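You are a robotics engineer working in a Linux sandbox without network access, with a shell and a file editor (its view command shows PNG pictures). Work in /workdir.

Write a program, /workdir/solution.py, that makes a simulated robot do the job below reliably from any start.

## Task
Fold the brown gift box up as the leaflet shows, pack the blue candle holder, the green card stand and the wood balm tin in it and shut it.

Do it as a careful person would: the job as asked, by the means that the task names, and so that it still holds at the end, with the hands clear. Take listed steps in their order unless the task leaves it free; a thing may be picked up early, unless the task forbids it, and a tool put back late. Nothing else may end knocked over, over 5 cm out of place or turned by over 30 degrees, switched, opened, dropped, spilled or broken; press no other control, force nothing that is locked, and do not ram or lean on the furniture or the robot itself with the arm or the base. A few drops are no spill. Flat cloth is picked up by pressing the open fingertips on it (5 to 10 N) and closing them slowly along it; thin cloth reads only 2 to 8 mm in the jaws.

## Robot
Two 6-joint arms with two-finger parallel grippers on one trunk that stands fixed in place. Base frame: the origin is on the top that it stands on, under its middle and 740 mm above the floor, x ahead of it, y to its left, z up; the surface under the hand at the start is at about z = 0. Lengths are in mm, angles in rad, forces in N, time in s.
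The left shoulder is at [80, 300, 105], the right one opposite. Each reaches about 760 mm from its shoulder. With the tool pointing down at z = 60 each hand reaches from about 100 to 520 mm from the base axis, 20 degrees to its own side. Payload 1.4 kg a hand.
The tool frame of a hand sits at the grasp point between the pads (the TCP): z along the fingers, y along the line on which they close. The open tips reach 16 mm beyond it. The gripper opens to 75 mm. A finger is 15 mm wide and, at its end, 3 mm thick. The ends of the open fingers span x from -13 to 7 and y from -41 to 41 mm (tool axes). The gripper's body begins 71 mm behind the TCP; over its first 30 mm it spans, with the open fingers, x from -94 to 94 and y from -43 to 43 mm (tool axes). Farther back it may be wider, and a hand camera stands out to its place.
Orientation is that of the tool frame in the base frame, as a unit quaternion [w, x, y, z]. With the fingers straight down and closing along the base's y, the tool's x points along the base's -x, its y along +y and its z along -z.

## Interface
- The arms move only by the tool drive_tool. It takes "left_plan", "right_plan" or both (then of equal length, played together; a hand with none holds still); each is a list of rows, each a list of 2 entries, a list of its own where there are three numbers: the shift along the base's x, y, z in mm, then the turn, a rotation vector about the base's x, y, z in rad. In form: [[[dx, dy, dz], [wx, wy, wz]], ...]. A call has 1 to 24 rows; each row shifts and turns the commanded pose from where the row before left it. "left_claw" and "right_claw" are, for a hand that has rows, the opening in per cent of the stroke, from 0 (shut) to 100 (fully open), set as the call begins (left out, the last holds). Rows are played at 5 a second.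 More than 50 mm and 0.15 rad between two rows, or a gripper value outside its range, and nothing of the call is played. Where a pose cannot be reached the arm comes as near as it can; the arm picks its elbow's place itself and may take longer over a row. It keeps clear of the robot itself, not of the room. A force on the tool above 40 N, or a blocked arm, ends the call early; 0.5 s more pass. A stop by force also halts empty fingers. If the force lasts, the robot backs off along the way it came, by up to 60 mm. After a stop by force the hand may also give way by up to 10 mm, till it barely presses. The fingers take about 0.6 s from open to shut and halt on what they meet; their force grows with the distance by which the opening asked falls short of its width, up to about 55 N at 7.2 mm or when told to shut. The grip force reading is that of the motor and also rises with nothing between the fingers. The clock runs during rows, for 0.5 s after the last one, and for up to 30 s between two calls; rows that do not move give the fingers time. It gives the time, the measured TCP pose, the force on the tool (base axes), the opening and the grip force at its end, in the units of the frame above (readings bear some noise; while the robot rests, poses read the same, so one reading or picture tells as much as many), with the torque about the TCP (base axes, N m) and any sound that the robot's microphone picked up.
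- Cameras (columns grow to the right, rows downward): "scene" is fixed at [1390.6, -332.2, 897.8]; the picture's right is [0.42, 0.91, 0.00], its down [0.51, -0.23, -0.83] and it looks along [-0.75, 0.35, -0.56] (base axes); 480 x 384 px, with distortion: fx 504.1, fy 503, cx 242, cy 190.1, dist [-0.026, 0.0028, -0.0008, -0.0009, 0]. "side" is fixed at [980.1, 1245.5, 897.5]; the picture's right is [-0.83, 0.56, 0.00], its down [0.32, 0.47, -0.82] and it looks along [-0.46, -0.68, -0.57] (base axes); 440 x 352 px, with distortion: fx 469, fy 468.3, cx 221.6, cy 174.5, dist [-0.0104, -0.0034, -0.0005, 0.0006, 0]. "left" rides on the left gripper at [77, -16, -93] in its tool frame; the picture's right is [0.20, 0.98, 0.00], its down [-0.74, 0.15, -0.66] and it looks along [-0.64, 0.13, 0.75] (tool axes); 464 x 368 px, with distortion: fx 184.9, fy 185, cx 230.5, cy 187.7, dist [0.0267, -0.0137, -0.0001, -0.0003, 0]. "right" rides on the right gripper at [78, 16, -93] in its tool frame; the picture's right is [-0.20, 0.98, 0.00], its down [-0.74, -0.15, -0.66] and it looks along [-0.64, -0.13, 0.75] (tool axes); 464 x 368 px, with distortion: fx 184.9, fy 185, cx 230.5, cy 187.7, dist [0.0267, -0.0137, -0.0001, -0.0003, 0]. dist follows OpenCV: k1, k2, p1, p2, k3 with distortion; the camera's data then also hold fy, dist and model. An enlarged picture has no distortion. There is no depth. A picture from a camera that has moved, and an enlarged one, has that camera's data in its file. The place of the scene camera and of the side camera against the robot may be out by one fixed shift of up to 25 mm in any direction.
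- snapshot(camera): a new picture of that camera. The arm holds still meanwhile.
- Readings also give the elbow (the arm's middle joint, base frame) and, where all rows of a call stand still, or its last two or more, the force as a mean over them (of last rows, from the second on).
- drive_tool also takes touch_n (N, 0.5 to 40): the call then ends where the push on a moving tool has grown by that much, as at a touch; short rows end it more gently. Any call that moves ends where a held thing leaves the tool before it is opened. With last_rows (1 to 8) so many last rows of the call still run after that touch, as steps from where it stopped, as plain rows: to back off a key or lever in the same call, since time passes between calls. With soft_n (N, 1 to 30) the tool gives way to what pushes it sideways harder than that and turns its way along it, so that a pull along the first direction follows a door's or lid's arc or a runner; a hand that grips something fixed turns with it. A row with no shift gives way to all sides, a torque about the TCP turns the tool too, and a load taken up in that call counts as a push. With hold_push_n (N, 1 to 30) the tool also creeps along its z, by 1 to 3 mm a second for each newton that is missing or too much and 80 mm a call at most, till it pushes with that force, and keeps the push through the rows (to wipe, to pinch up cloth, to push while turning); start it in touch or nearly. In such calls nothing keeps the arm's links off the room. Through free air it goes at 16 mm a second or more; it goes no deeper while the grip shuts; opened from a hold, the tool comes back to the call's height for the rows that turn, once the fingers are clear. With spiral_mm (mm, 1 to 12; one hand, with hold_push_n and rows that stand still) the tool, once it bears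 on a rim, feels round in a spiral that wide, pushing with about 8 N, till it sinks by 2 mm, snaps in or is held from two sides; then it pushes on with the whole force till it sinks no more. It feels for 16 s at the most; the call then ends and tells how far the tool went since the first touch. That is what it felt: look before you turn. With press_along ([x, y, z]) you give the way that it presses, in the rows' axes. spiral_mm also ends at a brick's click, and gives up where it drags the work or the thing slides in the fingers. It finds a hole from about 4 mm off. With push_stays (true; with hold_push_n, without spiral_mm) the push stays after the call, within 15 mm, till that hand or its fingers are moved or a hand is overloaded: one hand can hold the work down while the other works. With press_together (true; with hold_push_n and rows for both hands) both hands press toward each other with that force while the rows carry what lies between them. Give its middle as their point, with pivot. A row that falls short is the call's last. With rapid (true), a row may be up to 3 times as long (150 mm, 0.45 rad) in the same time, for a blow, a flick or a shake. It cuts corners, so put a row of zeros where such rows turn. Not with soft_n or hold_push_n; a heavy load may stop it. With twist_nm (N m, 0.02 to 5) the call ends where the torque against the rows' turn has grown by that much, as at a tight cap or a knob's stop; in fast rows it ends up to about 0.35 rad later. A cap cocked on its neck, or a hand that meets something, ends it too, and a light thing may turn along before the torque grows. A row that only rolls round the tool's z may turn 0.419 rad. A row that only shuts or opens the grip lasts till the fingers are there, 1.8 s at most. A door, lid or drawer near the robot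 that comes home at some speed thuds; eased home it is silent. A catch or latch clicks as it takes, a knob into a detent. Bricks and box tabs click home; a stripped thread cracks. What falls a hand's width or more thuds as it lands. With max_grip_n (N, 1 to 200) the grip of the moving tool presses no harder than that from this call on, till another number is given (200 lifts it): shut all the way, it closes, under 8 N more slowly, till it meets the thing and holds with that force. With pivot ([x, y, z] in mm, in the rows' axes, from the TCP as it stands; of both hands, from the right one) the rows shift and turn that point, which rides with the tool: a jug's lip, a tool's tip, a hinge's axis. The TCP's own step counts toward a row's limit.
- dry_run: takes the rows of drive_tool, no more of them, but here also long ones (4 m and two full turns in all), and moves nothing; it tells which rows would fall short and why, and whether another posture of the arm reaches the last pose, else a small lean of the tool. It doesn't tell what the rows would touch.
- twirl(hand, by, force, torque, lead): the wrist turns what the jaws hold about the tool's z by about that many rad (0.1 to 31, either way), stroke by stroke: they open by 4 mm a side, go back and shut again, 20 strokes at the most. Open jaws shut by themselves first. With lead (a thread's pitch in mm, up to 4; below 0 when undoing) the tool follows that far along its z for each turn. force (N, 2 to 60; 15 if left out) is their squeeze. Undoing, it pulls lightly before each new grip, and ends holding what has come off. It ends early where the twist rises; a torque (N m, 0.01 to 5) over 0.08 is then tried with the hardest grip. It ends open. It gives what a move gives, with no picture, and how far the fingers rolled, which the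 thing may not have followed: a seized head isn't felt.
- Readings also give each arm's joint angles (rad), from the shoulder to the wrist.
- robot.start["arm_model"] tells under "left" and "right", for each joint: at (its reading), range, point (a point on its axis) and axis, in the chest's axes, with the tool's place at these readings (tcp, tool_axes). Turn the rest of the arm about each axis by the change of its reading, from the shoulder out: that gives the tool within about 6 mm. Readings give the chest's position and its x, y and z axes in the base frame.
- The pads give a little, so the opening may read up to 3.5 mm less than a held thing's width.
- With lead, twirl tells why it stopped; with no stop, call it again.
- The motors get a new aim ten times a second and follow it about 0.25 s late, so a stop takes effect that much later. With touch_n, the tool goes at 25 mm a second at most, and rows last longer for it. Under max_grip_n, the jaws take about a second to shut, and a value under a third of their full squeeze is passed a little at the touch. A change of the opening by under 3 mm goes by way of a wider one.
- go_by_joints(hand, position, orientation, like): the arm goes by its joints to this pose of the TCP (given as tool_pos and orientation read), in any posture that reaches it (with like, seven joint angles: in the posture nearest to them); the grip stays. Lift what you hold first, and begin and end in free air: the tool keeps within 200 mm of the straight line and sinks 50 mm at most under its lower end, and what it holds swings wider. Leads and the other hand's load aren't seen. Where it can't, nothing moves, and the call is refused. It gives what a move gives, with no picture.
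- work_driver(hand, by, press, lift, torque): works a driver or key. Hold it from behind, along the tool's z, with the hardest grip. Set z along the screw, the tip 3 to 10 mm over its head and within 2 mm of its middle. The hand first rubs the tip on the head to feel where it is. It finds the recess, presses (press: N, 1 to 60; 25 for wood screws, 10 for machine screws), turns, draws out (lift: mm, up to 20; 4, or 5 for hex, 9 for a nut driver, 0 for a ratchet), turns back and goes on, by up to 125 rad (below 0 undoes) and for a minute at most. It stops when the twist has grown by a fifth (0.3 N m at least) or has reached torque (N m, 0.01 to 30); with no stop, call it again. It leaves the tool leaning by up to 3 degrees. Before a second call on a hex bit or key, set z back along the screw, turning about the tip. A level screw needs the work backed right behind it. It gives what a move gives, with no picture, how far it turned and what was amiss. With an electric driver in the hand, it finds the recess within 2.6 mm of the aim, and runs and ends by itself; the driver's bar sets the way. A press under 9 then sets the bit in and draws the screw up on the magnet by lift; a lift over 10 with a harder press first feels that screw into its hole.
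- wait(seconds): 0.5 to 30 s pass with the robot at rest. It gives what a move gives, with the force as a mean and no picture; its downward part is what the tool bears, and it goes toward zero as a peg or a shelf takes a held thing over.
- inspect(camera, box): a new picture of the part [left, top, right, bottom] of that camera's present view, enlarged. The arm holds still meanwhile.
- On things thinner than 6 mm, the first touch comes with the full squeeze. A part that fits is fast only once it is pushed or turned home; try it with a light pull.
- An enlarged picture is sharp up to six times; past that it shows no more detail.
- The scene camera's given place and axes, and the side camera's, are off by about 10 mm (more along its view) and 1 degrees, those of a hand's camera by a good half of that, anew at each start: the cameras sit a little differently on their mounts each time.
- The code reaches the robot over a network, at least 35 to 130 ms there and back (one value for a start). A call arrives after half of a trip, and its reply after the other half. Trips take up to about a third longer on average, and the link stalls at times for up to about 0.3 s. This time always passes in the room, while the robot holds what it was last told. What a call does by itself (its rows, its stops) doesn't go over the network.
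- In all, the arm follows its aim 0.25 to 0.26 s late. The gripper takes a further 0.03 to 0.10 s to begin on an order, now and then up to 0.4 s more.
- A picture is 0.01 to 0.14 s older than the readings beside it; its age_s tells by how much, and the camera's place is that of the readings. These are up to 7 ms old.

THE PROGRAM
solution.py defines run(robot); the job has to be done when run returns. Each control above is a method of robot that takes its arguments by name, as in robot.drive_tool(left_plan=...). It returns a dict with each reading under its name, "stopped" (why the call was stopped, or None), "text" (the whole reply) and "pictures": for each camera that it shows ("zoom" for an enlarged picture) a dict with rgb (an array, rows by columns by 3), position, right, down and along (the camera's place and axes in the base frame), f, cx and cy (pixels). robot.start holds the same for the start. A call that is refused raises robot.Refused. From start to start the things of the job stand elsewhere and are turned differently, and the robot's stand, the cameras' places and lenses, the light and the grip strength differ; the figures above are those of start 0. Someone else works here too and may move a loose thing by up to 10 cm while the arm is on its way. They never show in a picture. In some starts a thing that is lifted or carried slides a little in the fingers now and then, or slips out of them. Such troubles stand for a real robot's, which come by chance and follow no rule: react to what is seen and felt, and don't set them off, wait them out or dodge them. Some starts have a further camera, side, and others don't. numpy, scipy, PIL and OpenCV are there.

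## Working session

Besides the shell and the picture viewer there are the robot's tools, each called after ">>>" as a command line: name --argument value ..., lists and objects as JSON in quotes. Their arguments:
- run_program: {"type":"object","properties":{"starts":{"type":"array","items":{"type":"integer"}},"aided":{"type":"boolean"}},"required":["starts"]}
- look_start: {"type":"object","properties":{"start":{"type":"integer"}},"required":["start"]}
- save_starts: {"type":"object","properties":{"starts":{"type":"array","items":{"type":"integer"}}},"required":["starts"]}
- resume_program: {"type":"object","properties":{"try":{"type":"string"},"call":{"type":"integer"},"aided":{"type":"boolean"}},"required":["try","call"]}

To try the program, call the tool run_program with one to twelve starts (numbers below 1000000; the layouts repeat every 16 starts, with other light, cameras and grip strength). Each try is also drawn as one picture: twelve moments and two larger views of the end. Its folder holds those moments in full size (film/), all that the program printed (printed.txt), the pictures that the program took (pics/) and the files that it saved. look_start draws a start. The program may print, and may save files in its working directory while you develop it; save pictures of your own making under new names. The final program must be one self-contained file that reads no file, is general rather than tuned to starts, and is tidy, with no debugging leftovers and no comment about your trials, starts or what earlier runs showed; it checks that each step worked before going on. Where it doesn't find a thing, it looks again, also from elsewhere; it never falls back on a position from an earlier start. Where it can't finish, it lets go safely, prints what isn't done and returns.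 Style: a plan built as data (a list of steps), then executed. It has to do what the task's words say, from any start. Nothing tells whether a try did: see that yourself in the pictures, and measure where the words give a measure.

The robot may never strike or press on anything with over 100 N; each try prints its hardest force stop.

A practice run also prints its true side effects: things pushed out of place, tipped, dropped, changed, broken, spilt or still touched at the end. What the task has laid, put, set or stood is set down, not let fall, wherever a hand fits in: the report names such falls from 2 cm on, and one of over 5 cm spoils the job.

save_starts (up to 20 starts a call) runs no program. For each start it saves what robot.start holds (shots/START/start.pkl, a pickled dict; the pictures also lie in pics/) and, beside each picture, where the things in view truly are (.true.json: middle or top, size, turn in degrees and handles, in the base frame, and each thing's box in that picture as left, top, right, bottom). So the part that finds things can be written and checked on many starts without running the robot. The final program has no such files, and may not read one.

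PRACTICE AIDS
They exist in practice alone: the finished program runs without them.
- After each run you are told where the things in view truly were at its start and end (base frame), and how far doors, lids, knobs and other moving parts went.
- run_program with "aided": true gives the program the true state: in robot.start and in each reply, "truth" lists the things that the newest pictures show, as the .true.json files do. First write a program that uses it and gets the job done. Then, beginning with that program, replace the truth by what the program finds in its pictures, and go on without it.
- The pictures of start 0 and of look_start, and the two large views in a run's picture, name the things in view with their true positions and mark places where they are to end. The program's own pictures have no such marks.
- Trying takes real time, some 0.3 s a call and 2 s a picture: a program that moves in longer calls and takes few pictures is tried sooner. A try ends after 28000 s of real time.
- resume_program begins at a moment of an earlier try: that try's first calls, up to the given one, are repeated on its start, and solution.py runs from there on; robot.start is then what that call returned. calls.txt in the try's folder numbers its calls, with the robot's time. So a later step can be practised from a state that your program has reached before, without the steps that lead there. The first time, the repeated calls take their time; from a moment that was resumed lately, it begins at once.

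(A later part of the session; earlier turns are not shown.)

>>> run_program --starts '[128,129,130,132,133,134,135,136,139]' --aided true

```text
start 128: the program ran to its end; ended at 306 s after 258 calls; force stops 0; side effects: none; picture: runs/068_start128/film.png
truly, at the start (base frame, mm): brown gift box middle [383.0, 250.0, 2.0], turned 94.0 degrees; blue candle holder middle [334.0, -29.0, 14.0], turned 89.0 degrees; brown gift box inside top [381.0, 250.0, 3.0], turned 94.0 degrees; green card stand middle [419.0, -31.0, 14.0], turned 89.0 degrees; wood balm tin middle [504.0, -33.0, 14.0], turned 89.0 degrees; folded green t-shirt middle [455.0, -245.0, 31.0], turned 91.0 degrees; folded green t-shirt middle [445.0, -249.0, 10.0], turned 89.0 degrees; brown gift box right side middle [375.0, 361.0, 2.0], turned to 0.0 degrees (shut 90.0, open 0.0); brown gift box front wall middle [489.0, 258.0, 2.0], turned to -0.0 degrees (shut 90.0, open 0.0); brown gift box right front ear middle [482.0, 368.0, 2.0], turned to -0.0 degrees (shut 90.0, open 0.0); brown gift box wall top middle [517.0, 260.0, 2.0], turned to -0.0 degrees (shut 90.0, open 0.0); brown gift box back wall middle [277.0, 243.0, 2.0], turned to -0.0 degrees (shut 90.0, open 0.0); brown gift box right back ear middle [270.0, 353.0, 2.0], turned to 0.0 degrees (shut 90.0, open 0.0); brown gift box inner wall middle [544.0, 261.0, 2.0], turned to 0.0 degrees (shut 90.0, open 0.0); brown gift box left side middle [391.0, 139.0, 2.0], turned to 0.0 degrees (shut 90.0, open 0.0); blue t-shirt middle [208.0, -283.0, 31.0], its own corners (two of the hem, then the upper outer ends) [[285.0, -276.0, 1.0], [213.0, -286.0, 1.0], [157.0, -182.0, 1.0], [262.0, -358.0, 1.0]], the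 middle of its top edge [123.0, -259.0, 5.0], 20% lying open
truly, at the end (base frame, mm): brown gift box middle [383.0, 250.0, 2.0], turned 94.0 degrees; blue candle holder middle [334.0, -29.0, 14.0], turned 89.0 degrees; brown gift box inside top [381.0, 250.0, 3.0], turned 94.0 degrees; green card stand middle [419.0, -31.0, 14.0], turned 89.0 degrees; wood balm tin middle [504.0, -33.0, 14.0], turned 89.0 degrees; blue t-shirt middle [208.0, -283.0, 31.0], its own corners (two of the hem, then the upper outer ends) [[285.0, -276.0, 1.0], [213.0, -286.0, 1.0], [157.0, -182.0, 1.0], [262.0, -358.0, 1.0]], the middle of its top edge [123.0, -259.0, 5.0], 20% lying open; folded green t-shirt middle [455.0, -245.0, 31.0], turned 91.0 degrees; folded green t-shirt middle [445.0, -249.0, 10.0], turned 89.0 degrees; brown gift box right front ear middle [482.0, 368.0, 2.0], turned to -0.0 degrees (shut 90.0, open 0.0); brown gift box right side middle [375.0, 361.0, 2.0], turned to 0.0 degrees (shut 90.0, open 0.0); brown gift box right back ear middle [270.0, 353.0, 2.0], turned to 0.0 degrees (shut 90.0, open 0.0); brown gift box front wall middle [489.0, 258.0, 2.0], turned to -0.0 degrees (shut 90.0, open 0.0); brown gift box wall top middle [517.0, 260.0, 2.0], turned to -0.0 degrees (shut 90.0, open 0.0); brown gift box inner wall middle [544.0, 261.0, 2.0], turned to 0.0 degrees (shut 90.0, open 0.0); grey order tray middle [419.0, -31.0, 6.0], turned 89.0 degrees; box leaflet middle [148.0, 634.0, 133.0], turned 104.0 degrees
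truly, parts that move: brown gift box right side turns from 90 (shut) to 0 (open) degrees: 0 at the start, 0 to 0 on the way, 0 at the end; brown gift box front wall turns from 90 (shut) to 0 (open) degrees: -0 at the start, -0 to -0 on the way, -0 at the end; brown gift box right front ear turns from 90 (shut) to 0 (open) degrees: -0 at the start, -0 to -0 on the way, -0 at the end; brown gift box wall top turns from 90 (shut) to 0 (open) degrees: -0 at the start, -0 to -0 on the way, -0 at the end; brown gift box back wall turns from 90 (shut) to 0 (open) degrees: -0 at the start, -0 to -0 on the way, -0 at the end; brown gift box right back ear turns from 90 (shut) to 0 (open) degrees: 0 at the start, 0 to 0 on the way, 0 at the end; brown gift box inner wall turns from 90 (shut) to 0 (open) degrees: 0 at the start, 0 to 0 on the way, 0 at the end; brown gift box left side turns from 90 (shut) to 0 (open) degrees: 0 at the start, 0 to 0 on the way, 0 at the end

start 129: the program ran to its end; ended at 1460 s after 892 calls; force stops 1, the hardest at 40 N; side effects: none; picture: runs/068_start129/film.png
truly, at the start (base frame, mm): brown gift box middle [344.0, 231.0, 2.0], turned 86.0 degrees; blue candle holder middle [379.0, -5.0, 14.0], turned -91.0 degrees; brown gift box inside top [342.0, 231.0, 3.0], turned 86.0 degrees; green card stand middle [294.0, -4.0, 14.0], turned -91.0 degrees; wood balm tin middle [209.0, -3.0, 14.0], turned -91.0 degrees; folded green t-shirt middle [455.0, -245.0, 31.0], turned 91.0 degrees; folded green t-shirt middle [445.0, -249.0, 10.0], turned 89.0 degrees; brown gift box right side middle [350.0, 342.0, 2.0], turned to 0.0 degrees (shut 90.0, open 0.0); brown gift box right front ear middle [458.0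, 335.0, 2.0], turned to -0.0 degrees (shut 90.0, open 0.0); brown gift box front wall middle [450.0, 225.0, 2.0], turned to -0.0 degrees (shut 90.0, open 0.0); brown gift box wall top middle [477.0, 223.0, 2.0], turned to -0.0 degrees (shut 90.0, open 0.0); brown gift box inner wall middle [505.0, 221.0, 2.0], turned to 0.0 degrees (shut 90.0, open 0.0); brown gift box right back ear middle [245.0, 348.0, 2.0], turned to 0.0 degrees (shut 90.0, open 0.0); brown gift box back wall middle [238.0, 238.0, 2.0], turned to -0.0 degrees (shut 90.0, open 0.0); blue t-shirt middle [208.0, -283.0, 31.0], its own corners (two of the hem, then the upper outer ends) [[285.0, -276.0, 1.0], [213.0, -286.0, 1.0], [157.0, -182.0, 1.0], [262.0, -358.0, 1.0]], the middle of its top edge [123.0, -259.0, 5.0], 20% lying open; brown gift box left side middle [337.0, 120.0, 2.0], turned to 0.0 degrees (shut 90.0, open 0.0)
truly, at the end (base frame, mm): brown gift box middle [307.0, 214.0, 2.0], turned -88.0 degrees; blue candle holder middle [275.0, 179.0, 13.0], turned -59.0 degrees; brown gift box inside top [309.0, 214.0, 3.0], turned -88.0 degrees; brown gift box lid middle [311.0, 214.0, 49.0], turned to 90.7 degrees (shut 90.0, open 0.0); brown gift box wall top middle [228.0, 212.0, 51.0], turned to 88.6 degrees (shut 90.0, open 0.0); brown gift box right lid wing middle [311.0, 136.0, 31.0], turned to 103.4 degrees (shut 90.0, open 0.0); brown gift box lid flap middle [235.0, 212.0, 27.0], turned to 89.6 degrees (shut 90.0, open 0.0); brown gift box inner wall middle [232.0, 212.0, 27.0], turned to 90.6 degrees (shut 90.0, open 0.0); brown gift box front wall middle [225.0, 211.0, 26.0], turned to 89.4 degrees (shut 90.0, open 0.0); brown gift box right front ear middle [230.0,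 154.0, 26.0], turned to 89.6 degrees (shut 90.0, open 0.0); brown gift box right side middle [309.0, 127.0, 26.0], turned to 89.3 degrees (shut 90.0, open 0.0); brown gift box left front ear middle [227.0, 269.0, 26.0], turned to 89.6 degrees (shut 90.0, open 0.0); brown gift box left lid wing middle [306.0, 296.0, 30.0], turned to 87.8 degrees (shut 90.0, open 0.0); brown gift box back wall middle [388.0, 216.0, 26.0], turned to 90.5 degrees (shut 90.0, open 0.0); blue t-shirt middle [208.0, -283.0, 31.0], its own corners (two of the hem, then the upper outer ends) [[285.0, -276.0, 1.0], [213.0, -286.0, 1.0], [157.0, -182.0, 1.0], [262.0, -358.0, 1.0]], the middle of its top edge [123.0, -259.0, 5.0], 20% lying open; brown gift box right back ear middle [387.0, 157.0, 26.0], turned to 90.0 degrees (shut 90.0, open 0.0)
truly, parts that move: brown gift box right side turns from 90 (shut) to 0 (open) degrees: 0 at the start, 0 to 149.3 on the way, 89.3 at the end; brown gift box right front ear turns from 90 (shut) to 0 (open) degrees: -0 at the start, -27.2 to 157.6 on the way, 89.6 at the end; brown gift box front wall turns from 90 (shut) to 0 (open) degrees: -0 at the start, -4.1 to 90.6 on the way, 89.4 at the end; brown gift box wall top turns from 90 (shut) to 0 (open) degrees: -0 at the start, -0.2 to 98.3 on the way, 88.6 at the end; brown gift box inner wall turns from 90 (shut) to 0 (open) degrees: 0 at the start, -0.1 to 110.3 on the way, 90.6 at the end; brown gift box right back ear turns from 90 (shut) to 0 (open) degrees: 0 at the start, -27.3 to 172 on the way, 90 at the end; brown gift box back wall turns from 90 (shut) to 0 (open) degrees: -0 at the start, -1.8 to 90.5 on the way, 90.5 at the end; brown gift box left side turns from 90 (shut) to 0 (open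) degrees: 0 at the start, 0 to 148.7 on the way, 89.3 at the end

start 130: the program ran to its end; ended at 1695 s after 1032 calls; force stops 3, the hardest at 52 N; side effects: none; picture: runs/068_start130/film.png
truly, at the start (base frame, mm): brown gift box middle [465.0, 265.0, 2.0], turned 89.0 degrees; blue candle holder middle [344.0, -30.0, 14.0], turned -102.0 degrees; brown gift box inside top [463.0, 265.0, 3.0], turned 89.0 degrees; green card stand middle [261.0, -12.0, 14.0], turned -102.0 degrees; wood balm tin middle [178.0, 6.0, 14.0], turned -102.0 degrees; folded green t-shirt middle [455.0, -245.0, 31.0], turned 91.0 degrees; folded green t-shirt middle [445.0, -249.0, 10.0], turned 89.0 degrees; brown gift box back wall middle [359.0, 268.0, 2.0], turned to -0.0 degrees (shut 90.0, open 0.0); brown gift box right back ear middle [362.0, 379.0, 2.0], turned to 0.0 degrees (shut 90.0, open 0.0); brown gift box right side middle [467.0, 376.0, 2.0], turned to 0.0 degrees (shut 90.0, open 0.0); brown gift box lid middle [258.0, 270.0, 2.0], turned to 0.0 degrees (shut 90.0, open 0.0); brown gift box left back ear middle [357.0, 157.0, 2.0], turned to 0.0 degrees (shut 90.0, open 0.0); brown gift box left side middle [462.0, 154.0, 2.0], turned to 0.0 degrees (shut 90.0, open 0.0); brown gift box right lid wing middle [257.0, 371.0, 2.0], turned to 0.0 degrees (shut 90.0, open 0.0); blue t-shirt middle [208.0, -283.0, 31.0], its own corners (two of the hem, then the upper outer ends) [[285.0, -276.0, 1.0], [213.0, -286.0, 1.0], [157.0, -182.0, 1.0], [262.0, -358.0, 1.0]], the middle of its top edge [123.0, -259.0, 5.0], 20% lying open; brown gift box front wall middle [571.0, 263.0, 2.0], turned to -0.0 degrees (shut 90.0, open 0.0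)
truly, at the end (base frame, mm): brown gift box middle [348.0, 171.0, 2.0], turned -76.0 degrees; blue candle holder middle [327.0, 134.0, 13.0], turned -35.0 degrees; brown gift box inside top [349.0, 172.0, 3.0], turned -76.0 degrees; green card stand middle [317.0, 218.0, 13.0], turned 8.0 degrees; wood balm tin middle [382.0, 153.0, 13.0], turned -26.0 degrees; brown gift box lid flap middle [443.0, 196.0, 193.0], turned to 63.8 degrees (shut 90.0, open 0.0); brown gift box right lid wing middle [464.0, 121.0, 111.0], turned to 103.2 degrees (shut 90.0, open 0.0); brown gift box lid middle [463.0, 201.0, 108.0], turned to 54.1 degrees (shut 90.0, open 0.0); brown gift box left lid wing middle [424.0, 286.0, 111.0], turned to 58.2 degrees (shut 90.0, open 0.0); brown gift box wall top middle [272.0, 152.0, 50.0], turned to 93.1 degrees (shut 90.0, open 0.0); blue t-shirt middle [208.0, -283.0, 31.0], its own corners (two of the hem, then the upper outer ends) [[285.0, -276.0, 1.0], [213.0, -286.0, 1.0], [157.0, -182.0, 1.0], [262.0, -358.0, 1.0]], the middle of its top edge [123.0, -259.0, 5.0], 20% lying open; brown gift box right side middle [369.0, 88.0, 26.0], turned to 91.5 degrees (shut 90.0, open 0.0); brown gift box inner wall middle [276.0, 152.0, 26.0], turned to 86.1 degrees (shut 90.0, open 0.0); brown gift box right back ear middle [438.0, 134.0, 25.0], turned to 90.1 degrees (shut 90.0, open 0.0); brown gift box front wall middle [269.0, 151.0, 26.0], turned to 89.4 degrees (shut 90.0, open 0.0); brown gift box left back ear middle [403.0, 247.0, 26.0], turned to 103.0 degrees (shut 90.0, open 0.0)
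truly, parts that move: brown gift box back wall turns from 90 (shut) to 0 (open) degrees: -0 at the start, -1.3 to 90.5 on the way, 37.3 at the end; brown gift box right back ear turns from 90 (shut) to 0 (open) degrees: 0 at the start, -27.1 to 172 on the way, 90.1 at the end; brown gift box right side turns from 90 (shut) to 0 (open) degrees: 0 at the start, 0 to 149.3 on the way, 91.5 at the end; brown gift box lid turns from 90 (shut) to 0 (open) degrees: 0 at the start, -1 to 95.9 on the way, 54.1 at the end; brown gift box left back ear turns from 90 (shut) to 0 (open) degrees: 0 at the start, -20.6 to 172 on the way, 103 at the end; brown gift box left side turns from 90 (shut) to 0 (open) degrees: 0 at the start, 0 to 147 on the way, 89.5 at the end; brown gift box right lid wing turns from 90 (shut) to 0 (open) degrees: 0 at the start, 0 to 172 on the way, 103.2 at the end; brown gift box front wall turns from 90 (shut) to 0 (open) degrees: -0 at the start, -2.3 to 90.6 on the way, 89.4 at the end

start 132: the program ran to its end; ended at 1356 s after 839 calls; force stops 1, the hardest at 40 N; side effects: none; picture: runs/068_start132/film.png
truly, at the start (base frame, mm): brown gift box middle [364.0, 279.0, 2.0], turned 102.0 degrees; blue candle holder middle [362.0, -19.0, 14.0], turned -93.0 degrees; brown gift box inside top [362.0, 279.0, 3.0], turned 102.0 degrees; green card stand middle [277.0, -14.0, 14.0], turned -93.0 degrees; wood balm tin middle [192.0, -10.0, 14.0], turned -93.0 degrees; folded green t-shirt middle [455.0, -245.0, 31.0], turned 91.0 degrees; folded green t-shirt middle [445.0, -249.0, 10.0], turned 89.0 degrees; brown gift box front wall middle [468.0, 301.0, 2.0], turned to -0.0 degrees (shut 90.0, open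 0.0); brown gift box wall top middle [495.0, 306.0, 2.0], turned to -0.0 degrees (shut 90.0, open 0.0); brown gift box right side middle [341.0, 388.0, 2.0], turned to 0.0 degrees (shut 90.0, open 0.0); brown gift box right front ear middle [446.0, 410.0, 2.0], turned to -0.0 degrees (shut 90.0, open 0.0); brown gift box inner wall middle [522.0, 312.0, 2.0], turned to -0.0 degrees (shut 90.0, open 0.0); brown gift box left side middle [386.0, 170.0, 2.0], turned to 0.0 degrees (shut 90.0, open 0.0); brown gift box left front ear middle [491.0, 192.0, 2.0], turned to -0.0 degrees (shut 90.0, open 0.0); brown gift box back wall middle [260.0, 258.0, 2.0], turned to -0.0 degrees (shut 90.0, open 0.0); blue t-shirt middle [208.0, -283.0, 31.0], its own corners (two of the hem, then the upper outer ends) [[285.0, -276.0, 1.0], [213.0, -286.0, 1.0], [157.0, -182.0, 1.0], [262.0, -358.0, 1.0]], the middle of its top edge [123.0, -259.0, 5.0], 20% lying open
truly, at the end (base frame, mm): brown gift box middle [311.0, 214.0, 2.0], turned -87.0 degrees; blue candle holder middle [283.0, 178.0, 13.0], turned -60.0 degrees; brown gift box inside top [313.0, 214.0, 3.0], turned -87.0 degrees; green card stand middle [316.0, 250.0, 13.0], turned 4.0 degrees; wood balm tin middle [350.0, 182.0, 13.0], turned -23.0 degrees; brown gift box lid middle [316.0, 214.0, 50.0], turned to 90.3 degrees (shut 90.0, open 0.0); brown gift box wall top middle [233.0, 210.0, 51.0], turned to 88.4 degrees (shut 90.0, open 0.0); brown gift box lid flap middle [240.0, 210.0, 29.0], turned to 90.0 degrees (shut 90.0, open 0.0); brown gift box right lid wing middle [317.0, 137.0, 31.0], turned to 103.4 degrees (shut 90.0, open 0.0); brown gift box inner wall middle [236.0, 210.0, 27.0], turned to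 90.8 degrees (shut 90.0, open 0.0); brown gift box front wall middle [229.0, 209.0, 26.0], turned to 89.4 degrees (shut 90.0, open 0.0); brown gift box right front ear middle [236.0, 152.0, 26.0], turned to 89.6 degrees (shut 90.0, open 0.0); brown gift box right side middle [316.0, 128.0, 26.0], turned to 89.2 degrees (shut 90.0, open 0.0); brown gift box left front ear middle [229.0, 267.0, 26.0], turned to 89.6 degrees (shut 90.0, open 0.0); blue t-shirt middle [208.0, -283.0, 31.0], its own corners (two of the hem, then the upper outer ends) [[285.0, -276.0, 1.0], [213.0, -286.0, 1.0], [157.0, -182.0, 1.0], [262.0, -358.0, 1.0]], the middle of its top edge [123.0, -259.0, 5.0], 20% lying open; brown gift box left lid wing middle [308.0, 297.0, 31.0], turned to 87.7 degrees (shut 90.0, open 0.0)
truly, parts that move: brown gift box front wall turns from 90 (shut) to 0 (open) degrees: -0 at the start, -2.2 to 90.6 on the way, 89.4 at the end; brown gift box wall top turns from 90 (shut) to 0 (open) degrees: -0 at the start, -0.2 to 98.4 on the way, 88.4 at the end; brown gift box right side turns from 90 (shut) to 0 (open) degrees: 0 at the start, 0 to 149.6 on the way, 89.2 at the end; brown gift box right front ear turns from 90 (shut) to 0 (open) degrees: -0 at the start, -27.6 to 159.3 on the way, 89.6 at the end; brown gift box inner wall turns from 90 (shut) to 0 (open) degrees: -0 at the start, -0.1 to 110.3 on the way, 90.8 at the end; brown gift box left side turns from 90 (shut) to 0 (open) degrees: 0 at the start, 0 to 148.8 on the way, 89.2 at the end; brown gift box left front ear turns from 90 (shut) to 0 (open) degrees: -0 at the start, -25.1 to 164.8 on the way, 89.6 at the end; brown gift box back wall turns from 90 (shut) to 0 (open) degrees: -0 at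 the start, -1.4 to 90.5 on the way, 90.3 at the end

start 133: the program ran to its end; ended at 1300 s after 840 calls; force stops 1, the hardest at 40 N; side effects: none; picture: runs/068_start133/film.png
truly, at the start (base frame, mm): brown gift box middle [338.0, 247.0, 2.0], turned 113.0 degrees; blue candle holder middle [324.0, -17.0, 14.0], turned 84.0 degrees; brown gift box inside top [336.0, 246.0, 3.0], turned 113.0 degrees; green card stand middle [409.0, -26.0, 14.0], turned 84.0 degrees; wood balm tin middle [494.0, -34.0, 14.0], turned 84.0 degrees; folded green t-shirt middle [455.0, -245.0, 31.0], turned 91.0 degrees; brown gift box front wall middle [436.0, 288.0, 2.0], turned to -0.0 degrees (shut 90.0, open 0.0); folded green t-shirt middle [445.0, -249.0, 10.0], turned 89.0 degrees; brown gift box wall top middle [462.0, 299.0, 2.0], turned to -0.0 degrees (shut 90.0, open 0.0); brown gift box inner wall middle [487.0, 309.0, 2.0], turned to 0.0 degrees (shut 90.0, open 0.0); brown gift box right front ear middle [394.0, 391.0, 2.0], turned to -0.0 degrees (shut 90.0, open 0.0); brown gift box right side middle [295.0, 349.0, 2.0], turned to 0.0 degrees (shut 90.0, open 0.0); brown gift box left front ear middle [480.0, 186.0, 2.0], turned to -0.0 degrees (shut 90.0, open 0.0); brown gift box left side middle [381.0, 144.0, 2.0], turned to 0.0 degrees (shut 90.0, open 0.0); blue t-shirt middle [208.0, -283.0, 31.0], its own corners (two of the hem, then the upper outer ends) [[285.0, -276.0, 1.0], [213.0, -286.0, 1.0], [157.0, -182.0, 1.0], [262.0, -358.0, 1.0]], the middle of its top edge [123.0, -259.0, 5.0], 20% lying open; brown gift box back wall middle [240.0, 205.0, 2.0], turned to -0.0 degrees (shut 90.0, open 0.0)
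truly, at the end (base frame, mm): brown gift box middle [304.0, 221.0, 2.0], turned -88.0 degrees; blue candle holder middle [278.0, 182.0, 13.0], turned 116.0 degrees; brown gift box inside top [305.0, 221.0, 3.0], turned -88.0 degrees; green card stand middle [303.0, 253.0, 13.0], turned -176.0 degrees; wood balm tin middle [339.0, 186.0, 13.0], turned 124.0 degrees; brown gift box lid middle [308.0, 221.0, 50.0], turned to 90.0 degrees (shut 90.0, open 0.0); brown gift box wall top middle [225.0, 218.0, 51.0], turned to 89.4 degrees (shut 90.0, open 0.0); brown gift box right lid wing middle [308.0, 144.0, 32.0], turned to 103.4 degrees (shut 90.0, open 0.0); brown gift box lid flap middle [232.0, 218.0, 29.0], turned to 90.3 degrees (shut 90.0, open 0.0); brown gift box inner wall middle [229.0, 218.0, 26.0], turned to 89.8 degrees (shut 90.0, open 0.0); brown gift box front wall middle [222.0, 218.0, 26.0], turned to 89.4 degrees (shut 90.0, open 0.0); brown gift box right front ear middle [227.0, 161.0, 26.0], turned to 89.6 degrees (shut 90.0, open 0.0); brown gift box right side middle [307.0, 134.0, 26.0], turned to 89.2 degrees (shut 90.0, open 0.0); brown gift box left front ear middle [223.0, 276.0, 26.0], turned to 89.6 degrees (shut 90.0, open 0.0); brown gift box left lid wing middle [302.0, 304.0, 31.0], turned to 87.7 degrees (shut 90.0, open 0.0); folded green t-shirt middle [455.0, -245.0, 31.0], turned 91.0 degrees
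truly, parts that move: brown gift box front wall turns from 90 (shut) to 0 (open) degrees: -0 at the start, -0.4 to 90.7 on the way, 89.4 at the end; brown gift box wall top turns from 90 (shut) to 0 (open) degrees: -0 at the start, -0.2 to 98.8 on the way, 89.4 at the end; brown gift box inner wall turns from 90 (shut) to 0 (open) degrees: 0 at the start, -0.1 to 109.6 on the way, 89.8 at the end; brown gift box right front ear turns from 90 (shut) to 0 (open) degrees: -0 at the start, -27.5 to 161.4 on the way, 89.6 at the end; brown gift box right side turns from 90 (shut) to 0 (open) degrees: 0 at the start, 0 to 149.5 on the way, 89.2 at the end; brown gift box left front ear turns from 90 (shut) to 0 (open) degrees: -0 at the start, -21.6 to 164 on the way, 89.6 at the end; brown gift box left side turns from 90 (shut) to 0 (open) degrees: 0 at the start, 0 to 147.6 on the way, 89.2 at the end; brown gift box back wall turns from 90 (shut) to 0 (open) degrees: -0 at the start, -1.3 to 90.5 on the way, 90.5 at the end

start 134: the program ran to its end; ended at 1393 s after 873 calls; force stops 2, the hardest at 40 N; side effects: none; picture: runs/068_start134/film.png
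truly, at the start (base frame, mm): brown gift box middle [295.0, 245.0, 2.0], turned 108.0 degrees; blue candle holder middle [310.0, -42.0, 14.0], turned 92.0 degrees; brown gift box inside top [294.0, 245.0, 3.0], turned 108.0 degrees; green card stand middle [395.0, -38.0, 14.0], turned 92.0 degrees; wood balm tin middle [480.0, -35.0, 14.0], turned 92.0 degrees; brown gift box front wall middle [397.0, 278.0, 2.0], turned to 0.0 degrees (shut 90.0, open 0.0); brown gift box wall top middle [423.0, 286.0, 2.0], turned to -0.0 degrees (shut 90.0, open 0.0); brown gift box inner wall middle [449.0, 294.0, 2.0], turned to -0.0 degrees (shut 90.0, open 0.0); folded green t-shirt middle [455.0, -245.0, 31.0], turned 91.0 degrees; folded green t-shirt middle [445.0, -249.0, 10.0], turned 89.0 degrees; brown gift box right front ear middle [364.0, 384.0, 2.0], turned to 0.0 degrees (shut 90.0, open 0.0); brown gift box left front ear middle [431.0, 172.0, 2.0], turned to 0.0 degrees (shut 90.0, open 0.0); brown gift box right side middle [262.0, 351.0, 2.0], turned to 0.0 degrees (shut 90.0, open 0.0); brown gift box left side middle [329.0, 139.0, 2.0], turned to 0.0 degrees (shut 90.0, open 0.0); blue t-shirt middle [208.0, -283.0, 31.0], its own corners (two of the hem, then the upper outer ends) [[285.0, -276.0, 1.0], [213.0, -286.0, 1.0], [157.0, -182.0, 1.0], [262.0, -358.0, 1.0]], the middle of its top edge [123.0, -259.0, 5.0], 20% lying open; brown gift box back wall middle [194.0, 213.0, 2.0], turned to 0.0 degrees (shut 90.0, open 0.0)
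truly, at the end (base frame, mm): brown gift box middle [313.0, 214.0, 2.0], turned -89.0 degrees; blue candle holder middle [283.0, 182.0, 13.0], turned 120.0 degrees; brown gift box inside top [315.0, 214.0, 3.0], turned -89.0 degrees; green card stand middle [311.0, 250.0, 13.0], turned -177.0 degrees; wood balm tin middle [348.0, 183.0, 13.0], turned 132.0 degrees; brown gift box lid middle [318.0, 214.0, 50.0], turned to 90.9 degrees (shut 90.0, open 0.0); brown gift box wall top middle [234.0, 212.0, 51.0], turned to 89.4 degrees (shut 90.0, open 0.0); brown gift box right lid wing middle [317.0, 136.0, 31.0], turned to 103.4 degrees (shut 90.0, open 0.0); brown gift box lid flap middle [242.0, 212.0, 28.0], turned to 89.3 degrees (shut 90.0, open 0.0); brown gift box inner wall middle [238.0, 212.0, 26.0], turned to 89.8 degrees (shut 90.0, open 0.0); brown gift box right side middle [315.0, 127.0, 26.0], turned to 89.2 degrees (shut 90.0, open 0.0); brown gift box right front ear middle [236.0, 155.0, 26.0], turned to 89.6 degrees (shut 90.0, open 0.0); brown gift box front wall middle [231.0, 212.0, 26.0], turned to 89.4 degrees (shut 90.0, open 0.0); brown gift box left front ear middle [233.0, 270.0, 26.0], turned to 89.6 degrees (shut 90.0, open 0.0); blue t-shirt middle [208.0, -283.0, 31.0], its own corners (two of the hem, then the upper outer ends) [[285.0, -276.0, 1.0], [213.0, -286.0, 1.0], [157.0, -182.0, 1.0], [262.0, -358.0, 1.0]], the middle of its top edge [123.0, -259.0, 5.0], 20% lying open; brown gift box left lid wing middle [314.0, 296.0, 31.0], turned to 87.8 degrees (shut 90.0, open 0.0)
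truly, parts that move: brown gift box front wall turns from 90 (shut) to 0 (open) degrees: 0 at the start, -2.4 to 90.6 on the way, 89.4 at the end; brown gift box wall top turns from 90 (shut) to 0 (open) degrees: -0 at the start, -0.2 to 97.4 on the way, 89.4 at the end; brown gift box inner wall turns from 90 (shut) to 0 (open) degrees: -0 at the start, -0.1 to 105.4 on the way, 89.8 at the end; brown gift box right front ear turns from 90 (shut) to 0 (open) degrees: 0 at the start, -27.3 to 160.3 on the way, 89.6 at the end; brown gift box left front ear turns from 90 (shut) to 0 (open) degrees: 0 at the start, -25.6 to 163.2 on the way, 89.6 at the end; brown gift box right side turns from 90 (shut) to 0 (open) degrees: 0 at the start, 0 to 149.4 on the way, 89.2 at the end; brown gift box left side turns from 90 (shut) to 0 (open) degrees: 0 at the start, 0 to 148.9 on the way, 89.3 at the end; brown gift box back wall turns from 90 (shut) to 0 (open) degrees: 0 at the start, -1.7 to 90.5 on the way, 89.9 at the end

start 135: the program ran to its end; ended at 1377 s after 885 calls; force stops 0; side effects: none; picture: runs/068_start135/film.png
truly, at the start (base frame, mm): brown gift box middle [322.0, 235.0, 2.0], turned 97.0 degrees; blue candle holder middle [290.0, -27.0, 14.0], turned 91.0 degrees; brown gift box inside top [320.0, 234.0, 3.0], turned 97.0 degrees; green card stand middle [375.0, -25.0, 14.0], turned 91.0 degrees; wood balm tin middle [460.0, -24.0, 14.0], turned 91.0 degrees; folded green t-shirt middle [455.0, -245.0, 31.0], turned 91.0 degrees; folded green t-shirt middle [445.0, -249.0, 10.0], turned 89.0 degrees; brown gift box front wall middle [427.0, 248.0, 2.0], turned to -0.0 degrees (shut 90.0, open 0.0); brown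 gift box right front ear middle [414.0, 358.0, 2.0], turned to -0.0 degrees (shut 90.0, open 0.0); brown gift box wall top middle [455.0, 252.0, 2.0], turned to -0.0 degrees (shut 90.0, open 0.0); brown gift box inner wall middle [482.0, 255.0, 2.0], turned to 0.0 degrees (shut 90.0, open 0.0); brown gift box right side middle [308.0, 345.0, 2.0], turned to 0.0 degrees (shut 90.0, open 0.0); blue t-shirt middle [208.0, -283.0, 31.0], its own corners (two of the hem, then the upper outer ends) [[285.0, -276.0, 1.0], [213.0, -286.0, 1.0], [157.0, -182.0, 1.0], [262.0, -358.0, 1.0]], the middle of its top edge [123.0, -259.0, 5.0], 20% lying open; brown gift box left front ear middle [443.0, 138.0, 2.0], turned to -0.0 degrees (shut 90.0, open 0.0); brown gift box left side middle [336.0, 124.0, 2.0], turned to 0.0 degrees (shut 90.0, open 0.0); brown gift box back wall middle [217.0, 221.0, 2.0], turned to -0.0 degrees (shut 90.0, open 0.0)
truly, at the end (base frame, mm): brown gift box middle [309.0, 196.0, 2.0], turned -103.0 degrees; brown gift box inside top [311.0, 196.0, 3.0], turned -103.0 degrees; green card stand middle [316.0, 232.0, 13.0], turned 166.0 degrees; wood balm tin middle [338.0, 156.0, 13.0], turned 118.0 degrees; brown gift box lid middle [315.0, 195.0, 48.0], turned to 92.3 degrees (shut 90.0, open 0.0); brown gift box wall top middle [233.0, 213.0, 51.0], turned to 89.4 degrees (shut 90.0, open 0.0); brown gift box left lid wing middle [330.0, 276.0, 29.0], turned to 87.8 degrees (shut 90.0, open 0.0); brown gift box left side middle [329.0, 281.0, 26.0], turned to 89.4 degrees (shut 90.0, open 0.0); blue t-shirt middle [208.0, -283.0, 31.0], its own corners (two of the hem, then the upper outer ends) [[285.0, -276.0, 1.0], [213.0, -286.0, 1.0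], [157.0, -182.0, 1.0], [262.0, -358.0, 1.0]], the middle of its top edge [123.0, -259.0, 5.0], 20% lying open; brown gift box lid flap middle [240.0, 212.0, 26.0], turned to 87.8 degrees (shut 90.0, open 0.0); brown gift box inner wall middle [236.0, 213.0, 26.0], turned to 89.8 degrees (shut 90.0, open 0.0); brown gift box front wall middle [230.0, 214.0, 26.0], turned to 89.4 degrees (shut 90.0, open 0.0); brown gift box left front ear middle [246.0, 269.0, 26.0], turned to 89.6 degrees (shut 90.0, open 0.0); brown gift box back wall middle [389.0, 178.0, 26.0], turned to 89.4 degrees (shut 90.0, open 0.0); brown gift box left back ear middle [398.0, 237.0, 26.0], turned to 90.5 degrees (shut 90.0, open 0.0); brown gift box right lid wing middle [295.0, 119.0, 30.0], turned to 102.5 degrees (shut 90.0, open 0.0)
truly, parts that move: brown gift box front wall turns from 90 (shut) to 0 (open) degrees: -0 at the start, -4 to 90.6 on the way, 89.4 at the end; brown gift box right front ear turns from 90 (shut) to 0 (open) degrees: -0 at the start, -27.3 to 157.7 on the way, 89.6 at the end; brown gift box wall top turns from 90 (shut) to 0 (open) degrees: -0 at the start, -0.2 to 98.1 on the way, 89.4 at the end; brown gift box inner wall turns from 90 (shut) to 0 (open) degrees: 0 at the start, -0.1 to 108.3 on the way, 89.8 at the end; brown gift box right side turns from 90 (shut) to 0 (open) degrees: 0 at the start, 0 to 149.3 on the way, 89.4 at the end; brown gift box left front ear turns from 90 (shut) to 0 (open) degrees: -0 at the start, -24.1 to 164.4 on the way, 89.6 at the end; brown gift box left side turns from 90 (shut) to 0 (open) degrees: 0 at the start, 0 to 148.5 on the way, 89.4 at the end; brown gift box back wall turns from 90 (shut) to 0 (open)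 degrees: -0 at the start, -1.5 to 90.5 on the way, 89.4 at the end

start 136: the program ran to its end; ended at 1283 s after 824 calls; force stops 0; side effects: none; picture: runs/068_start136/film.png
truly, at the start (base frame, mm): brown gift box middle [462.0, 274.0, 2.0], turned 111.0 degrees; blue candle holder middle [200.0, 2.0, 14.0], turned 77.0 degrees; brown gift box inside top [461.0, 273.0, 3.0], turned 111.0 degrees; green card stand middle [283.0, -18.0, 14.0], turned 77.0 degrees; wood balm tin middle [366.0, -38.0, 14.0], turned 77.0 degrees; folded green t-shirt middle [455.0, -245.0, 31.0], turned 91.0 degrees; folded green t-shirt middle [445.0, -249.0, 10.0], turned 89.0 degrees; brown gift box back wall middle [363.0, 236.0, 2.0], turned to -0.0 degrees (shut 90.0, open 0.0); brown gift box right side middle [422.0, 378.0, 2.0], turned to 0.0 degrees (shut 90.0, open 0.0); brown gift box right back ear middle [324.0, 340.0, 2.0], turned to 0.0 degrees (shut 90.0, open 0.0); brown gift box lid middle [269.0, 199.0, 2.0], turned to 0.0 degrees (shut 90.0, open 0.0); brown gift box front wall middle [561.0, 312.0, 2.0], turned to -0.0 degrees (shut 90.0, open 0.0); brown gift box left side middle [502.0, 170.0, 2.0], turned to 0.0 degrees (shut 90.0, open 0.0); brown gift box left back ear middle [403.0, 132.0, 2.0], turned to 0.0 degrees (shut 90.0, open 0.0); brown gift box right lid wing middle [229.0, 292.0, 2.0], turned to 0.0 degrees (shut 90.0, open 0.0); brown gift box right front ear middle [522.0, 416.0, 2.0], turned to -0.0 degrees (shut 90.0, open 0.0)
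truly, at the end (base frame, mm): brown gift box middle [311.0, 209.0, 2.0], turned -85.0 degrees; blue candle holder middle [282.0, 173.0, 13.0], turned 124.0 degrees; brown gift box inside top [313.0, 209.0, 3.0], turned -85.0 degrees; green card stand middle [309.0, 244.0, 13.0], turned -175.0 degrees; wood balm tin middle [348.0, 178.0, 13.0], turned 131.0 degrees; brown gift box lid middle [316.0, 209.0, 49.0], turned to 90.4 degrees (shut 90.0, open 0.0); brown gift box wall top middle [233.0, 202.0, 51.0], turned to 90.7 degrees (shut 90.0, open 0.0); brown gift box right lid wing middle [319.0, 131.0, 31.0], turned to 103.4 degrees (shut 90.0, open 0.0); brown gift box lid flap middle [240.0, 203.0, 28.0], turned to 89.9 degrees (shut 90.0, open 0.0); brown gift box inner wall middle [237.0, 203.0, 26.0], turned to 88.4 degrees (shut 90.0, open 0.0); brown gift box front wall middle [230.0, 202.0, 26.0], turned to 89.4 degrees (shut 90.0, open 0.0); brown gift box right front ear middle [238.0, 145.0, 26.0], turned to 89.6 degrees (shut 90.0, open 0.0); brown gift box right side middle [318.0, 122.0, 26.0], turned to 89.2 degrees (shut 90.0, open 0.0); brown gift box left front ear middle [228.0, 260.0, 26.0], turned to 89.6 degrees (shut 90.0, open 0.0); brown gift box left lid wing middle [306.0, 291.0, 30.0], turned to 87.8 degrees (shut 90.0, open 0.0); blue t-shirt middle [208.0, -283.0, 31.0], its own corners (two of the hem, then the upper outer ends) [[285.0, -276.0, 1.0], [213.0, -286.0, 1.0], [157.0, -182.0, 1.0], [262.0, -358.0, 1.0]], the middle of its top edge [123.0, -259.0, 5.0], 20% lying open
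truly, parts that move: brown gift box back wall turns from 90 (shut) to 0 (open) degrees: -0 at the start, -1.4 to 90.5 on the way, 90.5 at the end; brown gift box right side turns from 90 (shut) to 0 (open) degrees: 0 at the start, 0 to 149.3 on the way, 89.2 at the end; brown gift box right back ear turns from 90 (shut) to 0 (open) degrees: 0 at the start, -27.1 to 172 on the way, 90 at the end; brown gift box lid turns from 90 (shut) to 0 (open) degrees: 0 at the start, -0.5 to 90.4 on the way, 90.4 at the end; brown gift box front wall turns from 90 (shut) to 0 (open) degrees: -0 at the start, -1.9 to 90.6 on the way, 89.4 at the end; brown gift box left side turns from 90 (shut) to 0 (open) degrees: 0 at the start, 0 to 148.8 on the way, 89.3 at the end; brown gift box left back ear turns from 90 (shut) to 0 (open) degrees: 0 at the start, -25.2 to 172 on the way, 91.9 at the end; brown gift box right lid wing turns from 90 (shut) to 0 (open) degrees: 0 at the start, 0 to 172 on the way, 103.4 at the end

start 139: the program ran to its end; ended at 1268 s after 815 calls; force stops 0; side effects: none; picture: runs/068_start139/film.png
truly, at the start (base frame, mm): brown gift box middle [450.0, 256.0, 2.0], turned 110.0 degrees; blue candle holder middle [275.0, -37.0, 14.0], turned 97.0 degrees; brown gift box inside top [449.0, 255.0, 3.0], turned 110.0 degrees; green card stand middle [360.0, -27.0, 14.0], turned 97.0 degrees; wood balm tin middle [444.0, -16.0, 14.0], turned 97.0 degrees; folded green t-shirt middle [455.0, -245.0, 31.0], turned 91.0 degrees; brown gift box right side middle [412.0, 360.0, 2.0], turned to 0.0 degrees (shut 90.0, open 0.0); folded green t-shirt middle [445.0, -249.0, 10.0], turned 89.0 degrees; brown gift box right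 back ear middle [313.0, 324.0, 2.0], turned to 0.0 degrees (shut 90.0, open 0.0); brown gift box back wall middle [350.0, 219.0, 2.0], turned to -0.0 degrees (shut 90.0, open 0.0); brown gift box front wall middle [550.0, 292.0, 2.0], turned to -0.0 degrees (shut 90.0, open 0.0); brown gift box right front ear middle [513.0, 397.0, 2.0], turned to -0.0 degrees (shut 90.0, open 0.0); brown gift box left side middle [488.0, 151.0, 2.0], turned to 0.0 degrees (shut 90.0, open 0.0); brown gift box wall top middle [576.0, 302.0, 2.0], turned to -0.0 degrees (shut 90.0, open 0.0); blue t-shirt middle [208.0, -283.0, 31.0], its own corners (two of the hem, then the upper outer ends) [[285.0, -276.0, 1.0], [213.0, -286.0, 1.0], [157.0, -182.0, 1.0], [262.0, -358.0, 1.0]], the middle of its top edge [123.0, -259.0, 5.0], 20% lying open; brown gift box right lid wing middle [218.0, 279.0, 2.0], turned to 0.0 degrees (shut 90.0, open 0.0)
truly, at the end (base frame, mm): brown gift box middle [328.0, 216.0, 2.0], turned -82.0 degrees; blue candle holder middle [307.0, -62.0, 14.0], turned 96.0 degrees; brown gift box inside top [330.0, 216.0, 3.0], turned -82.0 degrees; green card stand middle [363.0, -29.0, 14.0], turned 97.0 degrees; wood balm tin middle [444.0, -17.0, 14.0], turned 97.0 degrees; brown gift box wall top middle [250.0, 206.0, 51.0], turned to 88.8 degrees (shut 90.0, open 0.0); brown gift box right front ear middle [258.0, 149.0, 26.0], turned to 89.6 degrees (shut 90.0, open 0.0); brown gift box inner wall middle [254.0, 206.0, 27.0], turned to 90.4 degrees (shut 90.0, open 0.0); brown gift box right side middle [339.0, 130.0, 26.0], turned to 89.5 degrees (shut 90.0, open 0.0); brown gift box front wall middle [247.0, 205.0, 26.0], turned to 89.4 degrees (shut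 90.0, open 0.0); brown gift box left front ear middle [243.0, 263.0, 26.0], turned to 89.6 degrees (shut 90.0, open 0.0); brown gift box right back ear middle [413.0, 168.0, 26.0], turned to 89.6 degrees (shut 90.0, open 0.0); blue t-shirt middle [208.0, -283.0, 31.0], its own corners (two of the hem, then the upper outer ends) [[285.0, -276.0, 1.0], [213.0, -286.0, 1.0], [157.0, -182.0, 1.0], [262.0, -358.0, 1.0]], the middle of its top edge [123.0, -259.0, 5.0], 20% lying open; folded green t-shirt middle [455.0, -245.0, 31.0], turned 91.0 degrees; brown gift box left side middle [316.0, 302.0, 26.0], turned to 89.1 degrees (shut 90.0, open 0.0); folded green t-shirt middle [445.0, -249.0, 10.0], turned 89.0 degrees
truly, parts that move: brown gift box right side turns from 90 (shut) to 0 (open) degrees: 0 at the start, 0 to 149.6 on the way, 89.5 at the end; brown gift box right back ear turns from 90 (shut) to 0 (open) degrees: 0 at the start, -27.9 to 172 on the way, 89.6 at the end; brown gift box back wall turns from 90 (shut) to 0 (open) degrees: -0 at the start, -1.3 to 31.5 on the way, 21.5 at the end; brown gift box front wall turns from 90 (shut) to 0 (open) degrees: -0 at the start, -2.3 to 90.6 on the way, 89.4 at the end; brown gift box right front ear turns from 90 (shut) to 0 (open) degrees: -0 at the start, -27.8 to 159.8 on the way, 89.6 at the end; brown gift box left side turns from 90 (shut) to 0 (open) degrees: 0 at the start, 0 to 148.2 on the way, 89.1 at the end; brown gift box wall top turns from 90 (shut) to 0 (open) degrees: -0 at the start, -0.2 to 97.4 on the way, 88.8 at the end; brown gift box right lid wing turns from 90 (shut) to 0 (open) degrees: 0 at the start, 0 to 141.8 on the way, 63 at the end
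```

```bash
cd /workdir; ./e
```

```text
== runs/068_start128 steps: 0x3 
  > find the blank: too few pictures show the blank
  > find the blank: too few pictures show the blank
  > find the blank: too few pictures show the blank
LEFT UNDONE find the blank
real 297 cpu 9
== runs/068_start129 steps: 0 1x2 2 3x2 4 5 6 7 8 9 11 13 14 15 16x2 17x4 18x2 19 20 21 22x2 23 
6 turn n258 | 374 332 -101 be+=83 ERR -2 -0 -1 {'fe+': 7}
  !! 526 crease:969 (left hand):  40 N 
18 crease n664 | 254 225 -143 flap=77 w-=55 ERR -0 1 -1 {'flap': -9}
  > pack the wood balm tin: the left hand missed the wood balm tin
23 bring n892 | 307 214 -178 back=90 flap=90 lid=91 w+=103 w-=88 ERR -2 -2 -1 {'w+': -19}
DONE
real 1492 cpu 73
== runs/068_start130 steps: 0 1x2 2 3x3 4 5 6 7 8 9 11 13 14 15 16x2 17x2 18x2 19 20 21 22 23 24 23 24 23x2 24 
18 crease n585 | 221 232 -141 flap=30 w-=62 ERR -0 -1 0 {'flap': 7}
19 raise n632 | 309 215 -171 back=20 w-=66 ERR -2 -1 -0 {'flap': -10}
20 pack n663 | 309 215 -171  ERR -1 -2 -0 {'flap': -8}
22 pack n725 | 309 215 -171  ERR -0 -2 -0 {'flap': -9}
  glance 741 0.70 215  ERR 1 -2 -0 {'flap': -8}
  glance 754 0.74 355  ERR 1 -2 1 {'flap': -8}
  glance 759 0.65 293  ERR -0 -3 1 {'flap': -8}
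  glance 768 0.57 229  ERR 1 -1 1 {'flap': -8}
  !! 779 shut:1431 press_lid:1372 (left hand):  49 N 
24 press n828 | 304 219 169 back=66 lid=46 w-=66 ERR -1 -1 0 {'back': -27, 'lid': -55, 'flap': 29, 'w-': 20}
  glance 838 0.43 204  ERR 7 26 -9 {'back': 21, 'lid': -28, 'flap': 20, 'w-': 22}
  glance 851 0.54 291  ERR 4 -1 1 {'back': 13, 'lid': -13, 'flap': 29, 'w-': 18}
  glance 856 0.45 213  ERR 23 2 1 {'back': 33, 'lid': -33, 'flap': 29, 'w-': 21}
  glance 865 0.48 232  ERR 4 -2 -0 {'back': 20, 'lid': -20, 'flap': 29, 'be-': -57, 'w-': -10}
  !! 878 shut:1431 press_lid:1372 (left hand):  50 N 
  share 903 0.56 584  ERR 8 0 -0 {'back': 13, 'lid': -12, 'be+': -31, 'w+': -78, 'be-': -85}
23 bring n903 | 297 229 -171 back=80 be+=111 be-=172 flap=83 lid=90 s+=92 w+=169 w-=107 ERR 8 0 -0 {'back': 13, 'lid': -12, 'be+': -31, 'w+': -78, 'be
  !! 916 tuck_flap:1451 press_lid:1372 (left hand):  52 N 
  share 940 0.57 1046  ERR -1 -2 -0 {'lid': -43, 'flap': 32, 'w+': -13, 'w-': 29}
24 press n940 | 333 237 165 back=34 be+=91 be-=103 flap=67 lid=55 w+=103 w-=66 ERR -1 -2 -0 {'lid': -43, 'flap': 32, 'w+': -13, 'w-': 29}
  glance 950 0.31 127  ERR -51 29 -13 {'back': 11, 'lid': -45, 'flap': 32, 'w+': -13, 'w-': 35}
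  > bring the lid down, wings and flap inside: the right hand missed the lid
  share 979 0.57 1075  ERR -0 -1 -0 {'back': 13, 'lid': -14, 'flap': 19}
23 bring n979 | 342 205 -152 back=36 flap=64 lid=57 w-=57 ERR -0 -1 -0 {'back': 13, 'lid': -14, 'flap': 19}
  > bring the lid down, wings and flap inside: the left hand does not reach there
23 bring n1007 | 340 193 -158 lid=54 ERR -1 -0 0 {'flap': 16, 'w+': -8}
  > press the lid shut: the right hand does not reach there
LEFT UNDONE press the lid shut
real 1900 cpu 287
== runs/068_start132 steps: 0 1x2 2 3x3 4 5 6 7 8 9 11 13 15 16x2 17x3 18x3 19 20 21 22 23 
  !! 156 crease:969 (left hand):  40 N 
18 crease n649 | 231 231 -145 flap=69 w+=58 ERR -0 -1 -0 {'flap': -11}
19 raise n678 | 320 211 -171 back=23 be-=86 ERR -1 -0 0 {'flap': -7}
20 pack n709 | 320 211 -171  ERR -0 -1 0 {'flap': -9}
21 pack n740 | 320 211 -171  ERR -0 -1 0 {'flap': -10}
22 pack n771 | 320 211 -171  ERR -0 -1 0 {'flap': -9}
23 bring n839 | 311 214 -177 back=90 be-=90 flap=90 lid=90 w+=103 w-=88 ERR -1 -1 0 {'flap': -13, 'w+': -9, 'w-': 19}
DONE
real 1424 cpu 68
== runs/068_start133 steps: 0 1x2 2 3x2 4 5 6 7 8 9 11 13 14 15 16x3 17x3 18x3 19 20 21 22 23 
  !! 467 crease:969 (left hand):  40 N 
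19 raise n679 | 323 216 -171 back=18 ERR -2 -1 -0 {'flap': -8}
  sight 689 blue candle holder 1 320 -19 14 0.66 -3 1
20 pack n710 | 323 216 -171  ERR -1 -1 -0 {'flap': -8}
21 pack n741 | 323 216 -171  ERR -1 -2 -0 {'flap': -9}
22 pack n772 | 323 216 -171  ERR -1 -1 -0 {'flap': -11}
23 bring n840 | 304 221 -178 back=90 flap=90 lid=90 w+=103 w-=88 ERR -2 -2 0 {'flap': -14, 'w-': 21}
DONE
real 1390 cpu 67
== runs/068_start134 steps: 0 1x4 2 3x2 4 5 6 7 8 9 11 13 14 15 16x2 17x3 18x3 19 20 21 22 23 
  !! 95 crease:969 (left hand):  40 N 
  !! 125 crease:969 (left hand):  40 N 
5 stand n295 | 371 320 -103 be+=-12 fe+=-12 s+=87 ERR -3 -0 1 {'fe+': 8}
20 pack n743 | 330 208 -172  ERR -1 -1 0 {'flap': -9}
21 pack n774 | 330 208 -172  ERR -1 -0 0 {'flap': -7}
  sight 784 wood balm tin 1 472 -26 14 0.81 6 1
22 pack n805 | 330 208 -172  ERR -1 0 0 {'flap': -9}
  glance 821 0.68 226  ERR 3 -2 2 {'flap': -7}
  glance 834 0.77 364  ERR 0 -3 1 {'flap': -7}
  glance 839 0.58 306  ERR -0 0 1 {'flap': -7}
  glance 848 0.54 227  ERR -1 -1 1 {'flap': -7}
23 bring n873 | 313 214 -179 back=90 flap=89 lid=91 w+=103 w-=88 ERR -1 -2 1 {'w+': -10, 'w-': 14}
DONE
real 1493 cpu 66
== runs/068_start135 steps: 0 1x2 2 3x2 4 5 6 7 8 9 11 13 14 15 16x2 17x3 18x2 19 20x2 21 22 23 24 
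5 stand n236 | 375 315 -106 be+=-11 fe+=-11 s+=87 ERR -3 1 1 {'fe+': 8}
  glance 808 0.66 337  ERR -0 -0 1 {'w+': 7, 'w-': 24}
  glance 813 0.59 310  ERR 2 -1 1 {'w-': 19}
  share 847 0.54 248  ERR 9 7 0 {'back': 8, 'lid': -11, 'w+': -86}
23 bring n847 | 310 196 167 back=90 be-=89 flap=92 lid=82 w+=103 w-=88 ERR 9 7 0 {'back': 8, 'lid': -11, 'w+': -86}
  share 871 0.48 323  ERR -1 3 1 {'flap': -24, 'w-': 15}
  share 878 0.51 488  ERR -1 2 1 {'flap': -13, 'w+': -21, 'w-': 15}
  share 885 0.53 833  ERR -1 1 1 {'flap': -11, 'w+': -20, 'be-': -13}
24 press n885 | 309 196 167 flap=88 lid=92 ERR -1 1 1 {'flap': -11, 'w+': -20, 'be-': -13}
DONE
real 1453 cpu 89
== runs/068_start136 steps: 0 1x2 2 3x2 4 5 6 7 8 9 11 13 14 15 16x2 17x3 18x2 19 20 21 22 23 
6 turn n257 | 377 325 -99 be+=82 ERR -2 -1 0 {'fe+': 9}
18 crease n634 | 248 226 -144 flap=71 ERR 0 -1 1 {'flap': -11}
19 raise n663 | 328 207 -171 back=21 ERR -2 -1 1 {'flap': -8}
20 pack n694 | 328 207 -171  ERR -1 -1 1 {'flap': -10}
21 pack n725 | 328 207 -171  ERR -1 -1 1 {'flap': -11}
22 pack n756 | 328 207 -171  ERR -1 -1 1 {'flap': -11}
  glance 772 0.63 274  ERR 3 -3 1 {'w+': 8}
  glance 799 0.62 258  ERR 1 -5 1 {}
23 bring n824 | 311 209 -175 back=90 flap=90 lid=90 w+=103 w-=88 ERR -0 -3 0 {'flap': -12, 'w+': -11, 'w-': 19}
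DONE
real 1373 cpu 68
== runs/068_start139 steps: 0 1x2 2 3x2 4 5 6 7 8 9 11 13 14 15 16x2 17x2 18x2 19 20x5 
  > pack the blue candle holder: a finger has come down on the blue candle holder
  > pack the blue candle holder: a finger has come down on the blue candle holder
  > pack the blue candle holder: a finger has come down on the blue candle holder
  > pack the blue candle holder: a finger has come down on the blue candle holder
  > pack the blue candle holder: a finger has come down on the blue candle holder
LEFT UNDONE pack the blue candle holder
real 1326 cpu 71
```

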